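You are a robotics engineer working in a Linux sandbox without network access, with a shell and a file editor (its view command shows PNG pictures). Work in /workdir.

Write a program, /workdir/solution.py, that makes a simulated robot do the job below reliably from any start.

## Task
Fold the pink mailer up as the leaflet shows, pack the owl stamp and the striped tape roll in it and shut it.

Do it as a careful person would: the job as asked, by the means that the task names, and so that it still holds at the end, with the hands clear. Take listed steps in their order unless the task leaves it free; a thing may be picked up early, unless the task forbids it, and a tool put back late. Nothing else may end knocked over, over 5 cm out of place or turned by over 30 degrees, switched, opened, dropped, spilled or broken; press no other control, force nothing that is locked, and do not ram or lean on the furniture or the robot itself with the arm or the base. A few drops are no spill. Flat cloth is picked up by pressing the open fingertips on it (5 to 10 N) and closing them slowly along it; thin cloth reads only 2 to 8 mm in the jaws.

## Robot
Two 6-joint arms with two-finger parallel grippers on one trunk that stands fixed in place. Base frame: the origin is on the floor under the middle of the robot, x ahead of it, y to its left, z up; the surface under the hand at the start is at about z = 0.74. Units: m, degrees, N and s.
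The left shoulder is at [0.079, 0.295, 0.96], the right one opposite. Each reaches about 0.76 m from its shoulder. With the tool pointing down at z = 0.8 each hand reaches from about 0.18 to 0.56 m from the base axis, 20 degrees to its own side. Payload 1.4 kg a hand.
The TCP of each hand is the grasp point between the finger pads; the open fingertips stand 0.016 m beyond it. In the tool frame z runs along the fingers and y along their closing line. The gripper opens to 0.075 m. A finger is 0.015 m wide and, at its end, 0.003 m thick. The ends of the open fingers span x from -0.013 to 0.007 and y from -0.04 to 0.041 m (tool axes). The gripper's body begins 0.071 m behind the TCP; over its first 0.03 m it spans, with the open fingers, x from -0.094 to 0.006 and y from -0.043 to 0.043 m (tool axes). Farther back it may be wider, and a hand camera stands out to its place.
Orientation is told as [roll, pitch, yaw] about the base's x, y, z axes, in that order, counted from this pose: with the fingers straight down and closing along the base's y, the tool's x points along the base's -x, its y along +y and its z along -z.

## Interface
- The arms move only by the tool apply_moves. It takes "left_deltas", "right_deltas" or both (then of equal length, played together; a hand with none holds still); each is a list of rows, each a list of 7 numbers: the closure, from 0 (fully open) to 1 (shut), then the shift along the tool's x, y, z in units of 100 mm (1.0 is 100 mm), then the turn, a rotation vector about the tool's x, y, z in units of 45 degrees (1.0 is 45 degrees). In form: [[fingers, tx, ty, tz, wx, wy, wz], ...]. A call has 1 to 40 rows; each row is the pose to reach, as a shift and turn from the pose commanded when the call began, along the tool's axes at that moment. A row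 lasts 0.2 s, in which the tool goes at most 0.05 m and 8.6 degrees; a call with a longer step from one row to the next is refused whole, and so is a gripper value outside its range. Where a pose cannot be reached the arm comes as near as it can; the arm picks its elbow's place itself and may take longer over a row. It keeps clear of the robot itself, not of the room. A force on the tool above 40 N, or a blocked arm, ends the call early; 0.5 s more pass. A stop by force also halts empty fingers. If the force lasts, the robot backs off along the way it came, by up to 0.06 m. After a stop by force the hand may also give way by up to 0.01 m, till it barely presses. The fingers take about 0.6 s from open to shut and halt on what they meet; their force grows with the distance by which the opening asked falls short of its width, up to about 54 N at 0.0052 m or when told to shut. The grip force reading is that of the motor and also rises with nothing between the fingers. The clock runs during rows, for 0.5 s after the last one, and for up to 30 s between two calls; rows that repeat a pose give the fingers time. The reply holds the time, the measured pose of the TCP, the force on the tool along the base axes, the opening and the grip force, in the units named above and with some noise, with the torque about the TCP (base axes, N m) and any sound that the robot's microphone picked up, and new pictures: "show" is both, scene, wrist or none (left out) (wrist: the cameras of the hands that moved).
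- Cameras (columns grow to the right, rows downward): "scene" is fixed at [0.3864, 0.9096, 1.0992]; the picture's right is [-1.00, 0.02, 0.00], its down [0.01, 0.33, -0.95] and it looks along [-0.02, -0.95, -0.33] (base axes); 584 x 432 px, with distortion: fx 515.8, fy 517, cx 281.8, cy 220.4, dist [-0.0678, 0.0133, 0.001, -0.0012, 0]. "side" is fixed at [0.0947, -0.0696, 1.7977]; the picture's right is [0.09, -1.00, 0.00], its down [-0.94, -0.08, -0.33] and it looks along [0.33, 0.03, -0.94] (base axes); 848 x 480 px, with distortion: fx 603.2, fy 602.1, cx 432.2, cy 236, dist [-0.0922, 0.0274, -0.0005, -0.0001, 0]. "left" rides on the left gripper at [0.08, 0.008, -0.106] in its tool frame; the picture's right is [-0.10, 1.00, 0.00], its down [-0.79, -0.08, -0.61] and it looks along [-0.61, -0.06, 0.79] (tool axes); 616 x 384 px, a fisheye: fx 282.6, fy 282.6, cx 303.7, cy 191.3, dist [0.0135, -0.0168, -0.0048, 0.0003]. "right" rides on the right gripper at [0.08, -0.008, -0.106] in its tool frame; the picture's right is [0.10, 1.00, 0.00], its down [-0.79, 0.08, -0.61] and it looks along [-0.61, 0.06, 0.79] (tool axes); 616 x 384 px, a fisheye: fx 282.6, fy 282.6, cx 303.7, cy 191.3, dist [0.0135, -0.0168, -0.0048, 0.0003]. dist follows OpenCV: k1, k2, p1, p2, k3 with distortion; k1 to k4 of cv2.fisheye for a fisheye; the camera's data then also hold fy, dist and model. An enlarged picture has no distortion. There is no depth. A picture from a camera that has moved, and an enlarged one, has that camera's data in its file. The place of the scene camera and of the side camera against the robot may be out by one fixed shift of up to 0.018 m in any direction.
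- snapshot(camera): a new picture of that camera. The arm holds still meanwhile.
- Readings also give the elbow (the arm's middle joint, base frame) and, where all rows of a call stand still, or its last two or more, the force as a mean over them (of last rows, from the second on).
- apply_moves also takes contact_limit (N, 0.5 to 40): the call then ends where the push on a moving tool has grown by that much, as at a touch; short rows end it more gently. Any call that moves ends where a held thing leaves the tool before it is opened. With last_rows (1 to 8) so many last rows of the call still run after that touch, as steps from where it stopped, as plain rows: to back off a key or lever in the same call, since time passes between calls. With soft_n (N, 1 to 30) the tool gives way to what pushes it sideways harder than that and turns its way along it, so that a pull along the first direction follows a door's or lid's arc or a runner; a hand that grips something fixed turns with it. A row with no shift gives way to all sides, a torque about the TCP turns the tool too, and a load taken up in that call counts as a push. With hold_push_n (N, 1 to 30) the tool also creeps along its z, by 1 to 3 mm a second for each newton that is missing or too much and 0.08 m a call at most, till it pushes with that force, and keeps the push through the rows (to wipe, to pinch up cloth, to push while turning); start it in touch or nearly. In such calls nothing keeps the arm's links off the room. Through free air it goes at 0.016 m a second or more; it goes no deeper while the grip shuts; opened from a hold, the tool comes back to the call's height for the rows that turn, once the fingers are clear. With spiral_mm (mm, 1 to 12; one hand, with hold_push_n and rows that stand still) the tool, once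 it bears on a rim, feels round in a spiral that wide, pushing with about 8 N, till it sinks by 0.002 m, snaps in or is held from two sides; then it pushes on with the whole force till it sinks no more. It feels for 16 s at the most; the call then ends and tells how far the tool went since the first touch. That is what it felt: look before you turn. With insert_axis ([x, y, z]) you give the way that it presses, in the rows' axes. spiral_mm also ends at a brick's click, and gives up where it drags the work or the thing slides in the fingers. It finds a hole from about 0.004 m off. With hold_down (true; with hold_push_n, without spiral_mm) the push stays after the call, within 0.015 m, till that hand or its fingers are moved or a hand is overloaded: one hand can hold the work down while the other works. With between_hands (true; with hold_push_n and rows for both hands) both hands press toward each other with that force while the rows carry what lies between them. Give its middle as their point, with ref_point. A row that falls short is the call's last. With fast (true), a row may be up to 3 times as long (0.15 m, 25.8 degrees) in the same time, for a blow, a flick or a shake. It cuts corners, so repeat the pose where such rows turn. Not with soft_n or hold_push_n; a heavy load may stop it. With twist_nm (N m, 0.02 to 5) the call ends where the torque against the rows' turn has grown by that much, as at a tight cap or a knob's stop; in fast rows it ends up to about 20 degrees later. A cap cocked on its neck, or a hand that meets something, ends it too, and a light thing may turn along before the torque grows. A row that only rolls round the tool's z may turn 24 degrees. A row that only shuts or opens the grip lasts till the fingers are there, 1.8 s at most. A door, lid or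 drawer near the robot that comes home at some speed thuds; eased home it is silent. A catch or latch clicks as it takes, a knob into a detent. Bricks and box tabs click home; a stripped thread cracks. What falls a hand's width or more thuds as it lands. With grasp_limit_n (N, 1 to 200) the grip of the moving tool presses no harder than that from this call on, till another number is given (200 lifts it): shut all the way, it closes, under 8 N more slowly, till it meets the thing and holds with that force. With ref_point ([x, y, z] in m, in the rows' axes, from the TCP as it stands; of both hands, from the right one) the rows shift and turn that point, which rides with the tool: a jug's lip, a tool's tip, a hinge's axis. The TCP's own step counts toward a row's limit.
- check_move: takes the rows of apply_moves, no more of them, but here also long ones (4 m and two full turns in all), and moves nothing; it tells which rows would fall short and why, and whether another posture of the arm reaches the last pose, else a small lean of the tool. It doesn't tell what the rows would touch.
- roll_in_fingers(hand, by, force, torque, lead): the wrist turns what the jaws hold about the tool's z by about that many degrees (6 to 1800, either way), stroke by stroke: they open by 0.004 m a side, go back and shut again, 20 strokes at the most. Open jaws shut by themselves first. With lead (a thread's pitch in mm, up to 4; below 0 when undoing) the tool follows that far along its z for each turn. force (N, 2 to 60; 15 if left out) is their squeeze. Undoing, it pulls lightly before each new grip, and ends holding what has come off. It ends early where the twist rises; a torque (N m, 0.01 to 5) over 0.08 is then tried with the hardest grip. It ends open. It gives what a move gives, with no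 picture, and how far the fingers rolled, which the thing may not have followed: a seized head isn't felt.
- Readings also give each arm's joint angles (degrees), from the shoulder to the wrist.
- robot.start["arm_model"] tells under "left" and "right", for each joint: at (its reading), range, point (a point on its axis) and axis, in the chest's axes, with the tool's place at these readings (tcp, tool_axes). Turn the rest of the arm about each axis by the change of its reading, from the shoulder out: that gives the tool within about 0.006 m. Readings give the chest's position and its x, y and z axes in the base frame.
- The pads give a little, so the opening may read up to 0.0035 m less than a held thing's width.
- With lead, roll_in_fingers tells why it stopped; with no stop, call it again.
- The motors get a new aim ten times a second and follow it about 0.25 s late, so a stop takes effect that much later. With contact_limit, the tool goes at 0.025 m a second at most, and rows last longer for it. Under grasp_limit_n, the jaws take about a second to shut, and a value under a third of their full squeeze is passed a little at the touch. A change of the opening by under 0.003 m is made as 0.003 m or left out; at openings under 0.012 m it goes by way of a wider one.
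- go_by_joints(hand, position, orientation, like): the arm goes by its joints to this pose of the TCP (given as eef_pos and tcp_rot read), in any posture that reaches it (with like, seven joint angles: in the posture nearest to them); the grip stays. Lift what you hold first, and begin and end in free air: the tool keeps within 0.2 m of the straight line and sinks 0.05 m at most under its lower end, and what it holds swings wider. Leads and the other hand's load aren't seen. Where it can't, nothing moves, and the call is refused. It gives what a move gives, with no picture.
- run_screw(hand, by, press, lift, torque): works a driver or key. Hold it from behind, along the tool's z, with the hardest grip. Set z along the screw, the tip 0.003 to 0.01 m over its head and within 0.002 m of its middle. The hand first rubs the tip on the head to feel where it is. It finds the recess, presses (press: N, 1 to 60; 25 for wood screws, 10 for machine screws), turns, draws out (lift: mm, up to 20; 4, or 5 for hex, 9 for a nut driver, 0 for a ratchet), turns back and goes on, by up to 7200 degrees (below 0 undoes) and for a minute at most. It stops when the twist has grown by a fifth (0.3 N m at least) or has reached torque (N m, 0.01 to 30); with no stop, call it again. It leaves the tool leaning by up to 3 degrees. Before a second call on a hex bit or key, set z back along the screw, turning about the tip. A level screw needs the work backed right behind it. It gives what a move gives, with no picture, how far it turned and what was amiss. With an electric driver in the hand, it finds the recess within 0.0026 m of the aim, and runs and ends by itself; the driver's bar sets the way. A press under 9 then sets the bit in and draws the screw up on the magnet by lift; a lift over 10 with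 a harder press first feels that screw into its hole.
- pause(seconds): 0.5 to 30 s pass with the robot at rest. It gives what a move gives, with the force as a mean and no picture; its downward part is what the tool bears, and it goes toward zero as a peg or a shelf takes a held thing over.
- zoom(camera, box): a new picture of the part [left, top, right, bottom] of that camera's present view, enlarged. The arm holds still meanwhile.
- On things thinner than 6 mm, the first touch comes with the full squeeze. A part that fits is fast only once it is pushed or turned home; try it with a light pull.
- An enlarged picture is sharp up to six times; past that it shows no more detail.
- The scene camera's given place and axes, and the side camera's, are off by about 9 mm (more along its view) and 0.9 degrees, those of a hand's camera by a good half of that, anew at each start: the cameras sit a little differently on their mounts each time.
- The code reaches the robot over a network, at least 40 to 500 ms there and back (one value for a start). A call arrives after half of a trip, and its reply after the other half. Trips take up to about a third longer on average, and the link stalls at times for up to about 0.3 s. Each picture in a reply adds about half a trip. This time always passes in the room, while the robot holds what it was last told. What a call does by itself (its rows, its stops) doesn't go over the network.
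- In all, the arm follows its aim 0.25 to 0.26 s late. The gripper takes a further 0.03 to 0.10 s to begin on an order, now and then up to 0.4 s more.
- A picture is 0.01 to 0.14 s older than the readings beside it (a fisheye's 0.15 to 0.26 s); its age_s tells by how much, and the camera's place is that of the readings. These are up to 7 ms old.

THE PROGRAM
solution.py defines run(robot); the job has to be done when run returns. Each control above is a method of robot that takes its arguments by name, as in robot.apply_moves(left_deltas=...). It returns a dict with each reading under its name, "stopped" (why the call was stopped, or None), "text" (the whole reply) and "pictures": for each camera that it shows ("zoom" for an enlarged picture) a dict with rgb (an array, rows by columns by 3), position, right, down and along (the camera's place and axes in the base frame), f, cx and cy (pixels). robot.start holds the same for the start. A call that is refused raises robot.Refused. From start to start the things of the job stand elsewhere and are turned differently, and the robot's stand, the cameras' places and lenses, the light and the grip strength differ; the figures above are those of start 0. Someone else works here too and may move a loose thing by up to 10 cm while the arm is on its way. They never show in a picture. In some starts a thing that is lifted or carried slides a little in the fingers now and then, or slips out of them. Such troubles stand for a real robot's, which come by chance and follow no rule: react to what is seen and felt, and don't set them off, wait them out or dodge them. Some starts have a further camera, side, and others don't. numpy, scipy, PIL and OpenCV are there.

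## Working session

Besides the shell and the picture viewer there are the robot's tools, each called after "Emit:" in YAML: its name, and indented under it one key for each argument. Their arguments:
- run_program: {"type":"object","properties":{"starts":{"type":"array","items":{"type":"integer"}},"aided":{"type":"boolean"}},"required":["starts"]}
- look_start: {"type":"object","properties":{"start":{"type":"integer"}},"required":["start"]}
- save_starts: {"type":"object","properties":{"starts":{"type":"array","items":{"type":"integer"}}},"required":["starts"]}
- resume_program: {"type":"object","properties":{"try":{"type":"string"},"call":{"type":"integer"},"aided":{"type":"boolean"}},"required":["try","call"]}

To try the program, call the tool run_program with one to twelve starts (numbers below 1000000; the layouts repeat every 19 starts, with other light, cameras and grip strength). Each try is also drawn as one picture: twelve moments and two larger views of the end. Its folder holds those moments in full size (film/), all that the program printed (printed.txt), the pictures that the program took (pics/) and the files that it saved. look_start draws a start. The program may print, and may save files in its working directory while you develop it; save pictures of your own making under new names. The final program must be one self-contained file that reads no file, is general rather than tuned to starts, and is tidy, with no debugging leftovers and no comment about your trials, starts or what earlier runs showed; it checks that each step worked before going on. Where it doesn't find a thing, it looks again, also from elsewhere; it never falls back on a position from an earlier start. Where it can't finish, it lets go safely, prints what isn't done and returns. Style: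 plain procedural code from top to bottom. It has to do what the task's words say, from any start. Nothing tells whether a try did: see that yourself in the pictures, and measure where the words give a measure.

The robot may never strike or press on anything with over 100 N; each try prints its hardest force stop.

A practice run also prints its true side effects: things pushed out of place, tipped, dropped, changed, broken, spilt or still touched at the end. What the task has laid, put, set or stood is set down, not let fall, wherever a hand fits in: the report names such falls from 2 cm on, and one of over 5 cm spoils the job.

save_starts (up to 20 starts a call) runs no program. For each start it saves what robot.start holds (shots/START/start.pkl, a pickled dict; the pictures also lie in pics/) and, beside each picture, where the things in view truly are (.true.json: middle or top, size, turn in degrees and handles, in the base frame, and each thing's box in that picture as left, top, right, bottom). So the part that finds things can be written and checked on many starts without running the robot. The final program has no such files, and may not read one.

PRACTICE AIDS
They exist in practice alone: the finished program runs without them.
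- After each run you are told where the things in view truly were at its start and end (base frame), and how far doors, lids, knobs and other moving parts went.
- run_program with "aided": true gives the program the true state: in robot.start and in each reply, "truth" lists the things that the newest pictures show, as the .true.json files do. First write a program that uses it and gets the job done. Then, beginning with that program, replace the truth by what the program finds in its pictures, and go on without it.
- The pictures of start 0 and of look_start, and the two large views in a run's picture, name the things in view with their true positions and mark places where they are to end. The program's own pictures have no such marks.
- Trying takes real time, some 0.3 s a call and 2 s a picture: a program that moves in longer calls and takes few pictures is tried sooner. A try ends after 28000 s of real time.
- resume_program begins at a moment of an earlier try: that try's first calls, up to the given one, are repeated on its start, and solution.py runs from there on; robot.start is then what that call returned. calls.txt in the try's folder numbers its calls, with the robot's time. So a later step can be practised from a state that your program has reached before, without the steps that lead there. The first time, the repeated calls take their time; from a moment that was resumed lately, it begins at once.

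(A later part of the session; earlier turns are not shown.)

```bash
cd /workdir/dev/n; ls -la; wc -l *.py
```

```text
total 164
drwxr-xr-x 2 agent agent  4096 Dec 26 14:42 .
drwxr-xr-x 3 agent agent  4096 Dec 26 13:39 ..
-rw-r--r-- 1 agent agent 15975 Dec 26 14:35 core.py
-rw-r--r-- 1 agent agent 15248 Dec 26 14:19 core_old.py
-rw-r--r-- 1 agent agent  4383 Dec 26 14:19 dbg.py
-rw-r--r-- 1 agent agent   176 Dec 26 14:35 e1.py
-rw-r--r-- 1 agent agent  1772 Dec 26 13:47 fake.py
-rw-r--r-- 1 agent agent   246 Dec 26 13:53 lg.py
-rwxr-xr-x 1 agent agent   163 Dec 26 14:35 mk.sh
-rw-r--r-- 1 agent agent  4643 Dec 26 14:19 model.py
-rw-r--r-- 1 agent agent 17757 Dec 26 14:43 ops.py
-rw-r--r-- 1 agent agent  7038 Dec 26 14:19 ops_old.py
-rw-r--r-- 1 agent agent   702 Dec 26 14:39 plans.py
-rw-r--r-- 1 agent agent   565 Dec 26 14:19 rs.py
-rw-r--r-- 1 agent agent   950 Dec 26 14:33 st1.py
-rw-r--r-- 1 agent agent   642 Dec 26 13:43 t.py
-rw-r--r-- 1 agent agent   943 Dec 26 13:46 t2.py
-rw-r--r-- 1 agent agent   461 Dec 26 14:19 t3.py
-rw-r--r-- 1 agent agent  2086 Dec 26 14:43 t4.py
-rw-r--r-- 1 agent agent   625 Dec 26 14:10 t5.py
-rw-r--r-- 1 agent agent   922 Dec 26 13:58 t6.py
-rw-r--r-- 1 agent agent  1664 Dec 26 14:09 t7.py
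-rw-r--r-- 1 agent agent   151 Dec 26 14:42 t8.py
-rw-r--r-- 1 agent agent  7866 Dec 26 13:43 vis.py
-rw-r--r-- 1 agent agent  1707 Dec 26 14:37 why.py
-rw-r--r-- 1 agent agent  6656 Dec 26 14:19 world.py
  378 core.py
  364 core_old.py
   72 dbg.py
    5 e1.py
   31 fake.py
    4 lg.py
   89 model.py
  360 ops.py
  146 ops_old.py
    8 plans.py
    8 rs.py
   15 st1.py
   13 t.py
   21 t2.py
    7 t3.py
   35 t4.py
   11 t5.py
   15 t6.py
   26 t7.py
    2 t8.py
  148 vis.py
   21 why.py
  131 world.py
 1910 total
```

```bash
cd /workdir/dev/n; cat core.py
```

```text
import re
from functools import partial
from itertools import product
from types import SimpleNamespace

import cv2
import numpy as np
from scipy.spatial import cKDTree
from scipy.spatial.transform import Rotation as Rot

HANDS = ('left', 'right')
OTHER = {'left': 'right', 'right': 'left'}
SIDE = {'left': -1, 'right': 1}
TABLE = 0.74
U, V, UP = np.eye(3)
NO_FORCE = np.zeros(3)
S = SimpleNamespace()


class Trouble(Exception):
    """A step did not go as planned."""


# ---------------------------------------------------------------- geometry

def unit(v):
    return np.asarray(v, float) / np.linalg.norm(v)


def cs(deg):
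    return np.cos(np.radians(deg)), np.sin(np.radians(deg))


def rotv(v):
    return cv2.Rodrigues(np.asarray(v, float))[0]


def rot(axis, deg):
    return rotv(unit(axis) * np.radians(deg))


def logr(R):
    return Rot.from_matrix(R).as_rotvec()


def T(p, R):
    M = np.eye(4)
    M[:3, :3], M[:3, 3] = R, p
    return M


def apply(M, P):
    return np.asarray(P) @ M[:3, :3].T + M[:3, 3]


def frame(z, x):
    """Tool axes with the fingers along z and the tool's x as near to x as can be."""
    z = unit(z)
    x = unit(x - z * (np.asarray(x) @ z))
    return np.c_[x, np.cross(z, x), z]


def blend(A, B, t):
    return T(A[:3, 3] * (1 - t) + B[:3, 3] * t, A[:3, :3] @ rotv(logr(A[:3, :3].T @ B[:3, :3]) * t))


def apart(A, B):
    return np.linalg.norm(A[:3, 3] - B[:3, 3]), np.degrees(np.linalg.norm(logr(A[:3, :3].T @ B[:3, :3])))


# ---------------------------------------------------------------- the arms

JOINTS = [0, 1, 3, 4, 5, 6]
STIFFNESS = np.array([80, 80, 80, 10, 10, 10.])
HALF_OPEN = 0.0375
TIP = np.array([0.001, 0, 0.016])


def chain(axes, points, tool, q):
    """Tool poses, joint axes and joint points for rows of joint angles."""
    q = np.radians(np.atleast_2d(q))
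    R, p = np.tile(np.eye(3), (len(q), 1, 1)), np.zeros((len(q), 3))
    ax, pt = [], []
    for i in range(6):
        ax.append(R @ axes[i])
        pt.append(R @ points[i] + p)
        R = R @ Rot.from_rotvec(q[:, i:i + 1] * axes[i]).as_matrix()
        p = pt[-1] - R @ points[i]
    M = np.tile(np.eye(4), (len(q), 1, 1))
    M[:, :3, :3], M[:, :3, 3] = R, p
    return M @ tool, np.stack(ax, 1), np.stack(pt, 1)


def read_arms(start):
    """Both arm models, turned to all joints at zero."""
    S.arm = {}
    for h in HANDS:
        m, chest = start['arm_model'][h], np.array(start['chest position'])
        axes = np.array([unit(m['axis'][j]) for j in JOINTS])
        tool = T(m['tcp'] + chest, Rot.from_matrix(np.array(m['tool_axes']).T).as_matrix())
        M, ax, pt = chain(axes, np.array(m['point'])[JOINTS] + chest, tool, -np.array(m['at'])[JOINTS])
        S.arm[h] = SimpleNamespace(axes=ax[0], points=pt[0], tool=M[0], range=np.array(m['range'])[JOINTS])


def fk(h, q):
    a = S.arm[h]
    return chain(a.axes, a.points, a.tool, q)


def ik(h, G):
    """Elbow-up joint angles for a stack of tool poses; out of reach, the elbow comes out overstretched."""
    a, s = S.arm[h], SIDE[h]
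    P = a.points
    wrist = np.array([P[5, 0], P[0, 1], P[5, 2]])
    D = np.reshape(G, (-1, 4, 4)) @ np.linalg.inv(a.tool)
    W = D[:, :3, :3] @ wrist + D[:, :3, 3] - P[0]
    yaw = np.arctan2(W[:, 1], W[:, 0])
    M = Rot.from_rotvec(-yaw[:, None] * UP).as_matrix() @ D[:, :3, :3]
    pitch = np.arctan2(s * M[:, 0, 1], s * M[:, 2, 1])
    roll = np.arctan2(s * M[:, 1, 0], -s * M[:, 1, 2])
    upper, fore, link = [(b - c)[2] + 1j * (b - c)[0] for b, c in ((P[2], P[1]), (P[3], P[2]), (wrist, P[3]))]
    end = W[:, 2] + 1j * np.hypot(W[:, 0], W[:, 1]) - (P[1] - P[0]) @ [1j, 0, 1] - link * np.exp(1j * pitch)
    cosine = (abs(end) ** 2 - abs(upper) ** 2 - abs(fore) ** 2) / (2 * abs(upper) * abs(fore))
    elbow = np.arccos(np.clip(cosine, -1, 1)) - np.angle(fore / upper) - 2 * np.maximum(cosine - 1, 0)
    shoulder = np.angle(end / (upper + fore * np.exp(1j * elbow)))
    bend = np.angle(np.exp(1j * (pitch - shoulder - elbow)))
    return np.degrees(np.c_[s * yaw, shoulder, elbow, bend, np.arccos(np.clip(M[:, 1, 1], -1, 1)), roll])


def joints(h, reply=None):
    return np.array((reply or S.last)[h + '_joint angles'])[JOINTS]


def reading(h, reply=None):
    r = reply or S.last
    return T(r[h + '_eef_pos'], Rot.from_euler('xyz', r[h + '_tcp_rot'], degrees=True).as_matrix() * [-1, 1, -1])


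def true_pose(h, reply=None):
    """The tool's pose with the joint offsets that the cameras have found."""
    q = joints(h, reply)
    M = fk(h, [q, q + S.offset[h]])[0]
    return reading(h, reply) @ np.linalg.inv(M[0]) @ M[1]


def in_box(h, point=TIP):
    """Where a point of the tool is, in the mailer's frame."""
    return apply(np.linalg.inv(S.box) @ true_pose(h), point)


def way(place, R, grip, point=TIP, force=NO_FORCE):
    """A waypoint in the mailer's frame: the tool's point at that place, pushing with that force."""
    return SimpleNamespace(pose=T(place - R @ point, R), grip=grip, point=np.asarray(point), force=np.asarray(force, float))


def pushing(w, force):
    return SimpleNamespace(**{**vars(w), 'force': np.asarray(force, float)})


def shifted(w, by):
    return way(apply(w.pose, w.point) + by, w.pose[:3, :3], w.grip, w.point)


def corner(R, toward, grip=1., finger=None):
    """The corner of the fingertips that leads in a direction."""
    y = HALF_OPEN * (1 - grip)
    ys = (-y - 0.0025, y + 0.0025) if finger is None else (finger * y, finger * (y + 0.0025))
    C = np.array(list(product((-0.0046, 0.0065), ys, [0.016])))
    lead = C @ R.T @ toward
    weight = np.exp((lead - lead.max()) / 0.0004)
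    return weight @ C / weight.sum()


def aims(h, ways):
    """Joint angles at the waypoints, and the angles to command so that the soft joints give the forces there."""
    G = S.box @ np.array([w.pose for w in ways])
    q = ik(h, G)
    _, ax, pt = fk(h, q)
    at = np.array([apply(g, w.point) for g, w in zip(G, ways)])
    F = np.array([w.force for w in ways]) @ S.box[:3, :3].T
    return q, q - S.offset[h] + np.degrees(np.einsum('nji,ni->nj', np.cross(ax, at[:, None] - pt), F) / STIFFNESS)


# ---------------------------------------------------------------- room to move

FINGER_BALLS = np.array([(1, 1.5, 12, 4), (4, 4, -10, 5), (-16, 3, 0, 4), (-27, 5, -18, 6), (0, 8, -32, 9), (-48, 8, -34, 9),
                         (-70, 10, -46, 10), (-85, 11, -56, 10), (-4, 11, -56, 11), (-44, 11, -56, 11)]) / 1000
BODY_BALLS = np.array([(x, y, -83, 14) for x in (-8, -44, -80) for y in (-30, 0, 30)]
                      + [(-44, 0, -115, 29), (10, 0, -120, 10), (40, 0, -120, 10), (80, 0, -115, 20)]) / 1000
BALL_RADII = np.r_[np.tile(FINGER_BALLS[:, 3], 2), BODY_BALLS[:, 3], 0.045, 0.04, 0.04, 0.038, [0.033] * 4, 0.045, 0.05, [0.042] * 4]
EVERY_BALL = np.arange(len(BALL_RADII))
PAST_TIPS, PAST_FINGERS, PAST_HAND = np.delete(EVERY_BALL, [0, 1, 2, 10, 11, 12]), EVERY_BALL[20:], EVERY_BALL[33:]
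BEAM = np.array([[-0.1, -0.42, 0.8], [0.16, 0.42, 0.86]])


def balls(h, q, grip):
    """Centres of the spheres that stand for fingers, gripper, camera, wrist and forearm."""
    M, ax, pt = fk(h, q)
    gap = HALF_OPEN * (1 - np.broadcast_to(grip, len(M)))[:, None, None] * V
    fingers = FINGER_BALLS[:, :3] + gap
    local = np.concatenate([fingers, fingers * [1, -1, 1], np.tile(BODY_BALLS[:, :3], (len(M), 1, 1))], 1)
    arm = [pt[:, j] + k * ax[:, j] for j, k in ((4, -0.026), (4, 0.02), (3, -0.02), (3, 0.02))]
    forearm = pt[:, 2] - pt[:, 3]
    arm += [pt[:, 3] + t * (0.94 * forearm + 0.23 * np.cross(ax[:, 2], forearm)) for t in np.linspace(0.2, 0.95, 5)]
    arm += [pt[:, 2] + t * (pt[:, 1] - pt[:, 2]) for t in np.linspace(0, 0.8, 5)]
    return np.concatenate([local @ M[:, :3, :3].transpose(0, 2, 1) + M[:, None, :3, 3], np.stack(arm, 1)], 1)


def joint_room(h, q):
    """Distance from the joints' ends, at 2 mm a degree."""
    lo, hi = S.arm[h].range.T
    return 0.002 * np.minimum(q - lo - [0, 0, 14, 0, 8, 0], hi - q - [0, 0, 0, 0, 8, 0]).min()


def beam_room(B):
    out = np.maximum(BEAM[0] - B, B - BEAM[1])
    return (np.linalg.norm(np.maximum(out, 0), axis=-1) + np.minimum(out.max(-1), 0) - BALL_RADII).min()


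def thing_room(B, things, which):
    """Distance of some of the spheres from the table and from points on things."""
    B = B[:, which]
    return (np.minimum(B[..., 2] - TABLE, things.query(B, distance_upper_bound=0.1)[0]) - BALL_RADII[which]).min()


def arm_room(A, B):
    """Distance between the arms, row by row."""
    return (np.linalg.norm(A[:, :, None] - B[:, None], axis=-1) - BALL_RADII[:, None] - BALL_RADII).min()


def balls_now(h):
    return balls(h, np.array([joints(h) + S.offset[h], ik(h, S.command[h])[0]]), S.grip[h])


def options(make, choices, things, handled=None, which=PAST_FINGERS, hands=HANDS):
    """The ways of doing a step, each with the room that it leaves; only some spheres have to shun what is handled."""
    found = []
    for choice in choices:
        ways, cost = make(*choice)
        for h in hands if ways else ():
            q, told = aims(h, ways)
            room = min(joint_room(h, q - S.offset[h]), joint_room(h, told), 0.004 * (17 - np.abs(told + S.offset[h] - q).max()))
            if room > 0:
                B, C = np.split(balls(h, np.r_[q, told + S.offset[h]], [w.grip for w in ways] * 2), 2)
                room = min(room, beam_room(B), beam_room(C), thing_room(B, things, PAST_TIPS) + 0.006)
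                room = min(room, thing_room(B, cKDTree(handled), which)) if handled is not None else room
                found.append(SimpleNamespace(hand=h, ways=ways, cost=cost, room=room, balls=B, told=C, again=partial(make, *choice)))
    return found


def merit(room, cost):
    return min(room, 0.02) + 0.15 * min(room, 0.05) - cost


def best(workers, helpers=None):
    """The roomiest option, or the roomiest pair of a working and a helping hand."""
    def ranked(some):
        return sorted((o for o in some if o.room > 0), key=lambda o: -merit(o.room, o.cost))
    found, top = None, -np.inf
    helpers = None if helpers is None else ranked(helpers)
    for a in ranked(workers)[:60]:
        for b in [None] if helpers is None else [b for b in helpers if b.hand != a.hand][:60]:
            room, cost = (a.room, a.cost) if b is None else (min(a.room, b.room), a.cost + b.cost)
            if b is not None and merit(room, cost) > top:
                room = min(room, arm_room(a.balls, b.balls[-1:]), arm_room(a.told, b.told[-1:]) - 0.005)
            if room > 0 and merit(room, cost) > top:
                found, top, S.room = a if b is None else (a, b), merit(room, cost), room
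    if found is None:
        raise Trouble('no room for the hands')
    return found


# ---------------------------------------------------------------- moving

def note(reply):
    if 'left_eef_pos' in reply:
        S.last = reply
    return reply


def play(poses, grips, **settings):
    """Sends commanded poses row by row; raises Trouble where the robot does not get through."""
    count = len(next(iter(poses.values())))
    for i in range(0, count, 40):
        rows = {}
        for h in poses:
            steps = np.linalg.inv(S.command[h]) @ np.array(poses[h][i:i + 40])
            rows[h + '_deltas'] = np.c_[grips[h][i:i + 40], steps[:, :3, 3] * 10, np.degrees(logr(steps[:, :3, :3])) / 45].tolist()
        reply = note(S.robot.apply_moves(**rows, **settings))
        short = reply['stopped'] or re.search(r'out of reach.*', reply['text'])
        for h in poses:
            S.command[h], S.grip[h] = poses[h][i:i + 40][-1], grips[h][i:i + 40][-1]
        if short:
            S.command = {h: reading(h) for h in HANDS}
            raise Trouble('a move was cut short: %s' % (reply['stopped'] or short[0]))


def follow(step=0.02, turn=6., rest=0, limit=None, **ways):
    """Moves one or both hands through waypoints, together; step and turn are the most per row."""
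    ways = {h: w if isinstance(w, list) else [w] for h, w in ways.items()}
    goals, poses, grips = {}, {}, {}
    for h, W in ways.items():
        q, told = aims(h, W)
        goals[h] = S.box @ np.array([w.pose for w in W]) @ np.linalg.inv(fk(h, q)[0]) @ fk(h, told + S.trim[h])[0]
        poses[h], grips[h] = [S.command[h]], [S.grip[h]]
    for k in range(max(map(len, ways.values()))):
        ends = {h: min(k, len(ways[h]) - 1) for h in ways}
        gaps = np.array([apart(poses[h][-1], goals[h][ends[h]]) for h in ways])
        n = max(1, int(np.ceil((gaps / [step, turn]).max())))
        for h, j in ends.items():
            begin = poses[h][-1]
            poses[h] += [blend(begin, goals[h][j], (i + 1) / n) for i in range(n)]
            grips[h] += list(np.linspace(grips[h][-1], ways[h][j].grip, n + 1)[1:])
    play({h: p[1:] + p[-1:] * rest for h, p in poses.items()}, {h: g[1:] + g[-1:] * rest for h, g in grips.items()},
         **({} if limit is None else {'grasp_limit_n': limit}))


def retrim(h, w, gain=1., most=3.):
    """Takes what the joints fall short of a waypoint into the next commands; gives the miss of its point."""
    short = aims(h, [w])[0][0] - ik(h, true_pose(h))[0]
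    S.trim[h] = np.clip(S.trim[h] + gain * short, -most, most)
    return np.linalg.norm(in_box(h, w.point) - apply(w.pose, w.point))


def settle(h, w, within=0.001):
    """Brings a hand to a waypoint in free air, against the joints' friction."""
    for _ in range(4):
        follow(rest=1, **{h: w})
        if np.linalg.norm(in_box(h, w.point) - apply(w.pose, w.point)) < within:
            return
        retrim(h, w)


def track(h, ways, step=0.005):
    """Follows waypoints one by one, making up for what the hand falls short of each."""
    for w in ways:
        follow(step, 4, **{h: w})
        line('t %s' % np.round(apply(w.pose, w.point) * 1000), h, w.point)  #D
        retrim(h, w, 0.7, 7)


def travel(h, goal, grip=None):
    """Takes a hand through free air to a waypoint or to joint angles, by the shortest roomy way."""
    begin, S.trim[h] = ik(h, S.command[h])[0], np.zeros(6)
    end, grip = (goal, S.grip[h] if grip is None else grip) if isinstance(goal, np.ndarray) else (aims(h, [goal])[1][0], goal.grip)
    things, other = obstacles(), balls_now(OTHER[h])

    def room(q):
        B = np.concatenate([balls(h, q + S.offset[h], g) for g in {grip, S.grip[h]}])
        return min(thing_room(B, things, EVERY_BALL), beam_room(B), arm_room(B, other[:1]), arm_room(B, other[1:]))

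    def line(a, b):
        ends = fk(h, [a, b])[0]
        return np.linspace(a, b, 2 + int(max(np.abs(a - b).max() / 4, *np.divide(apart(*ends), [0.015, 5]))))[1:]

    need = min(0.02, room(np.array([begin, end])) - 0.003)
    dice = np.random.default_rng(0)
    lo, hi = S.arm[h].range.T
    middle = (begin + end) / 2 + dice.normal(size=(400, 6)) * [20, 25, 20, 20, 20, 20] * dice.uniform(0.1, 1.2, (400, 1))
    middle = np.clip(middle, lo + 12, hi - 12)
    routes = [[begin, m, end] for m in [(begin + end) / 2, *middle]]
    routes += [[begin, begin + m - routes[0][1], end + m - routes[0][1], end] for m in middle]
    for route in sorted(routes, key=lambda r: np.linalg.norm(np.diff(r, axis=0) * [2, 2, 2, 1, 1, 0.5], axis=1).sum()):
        if len(route) > 3 and joint_room(h, np.array(route[1:-1])) < 0.01 or room(np.array(route[1:-1])) < need:
            continue
        path = np.concatenate([line(a, b) for a, b in zip(route, route[1:])])
        if room(path) >= need:
            break
    else:
        raise Trouble('no free way for the %s hand' % h)
    poses, M = [S.command[h]], fk(h, path)[0]
    for here, ahead in zip(M, [*M[1:], None]):
        while (np.divide(apart(poses[-1], here), [0.045, 8.]) > 1).any():
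            poses.append(blend(poses[-1], here, 0.9 / np.divide(apart(poses[-1], here), [0.045, 8.]).max()))
        if ahead is None or (np.divide(apart(poses[-1], ahead), [0.04, 8.]) > 1).any():
            poses.append(here)
    poses = poses[1:] + poses[-1:]
    play({h: poses}, {h: [grip] * len(poses)})
```

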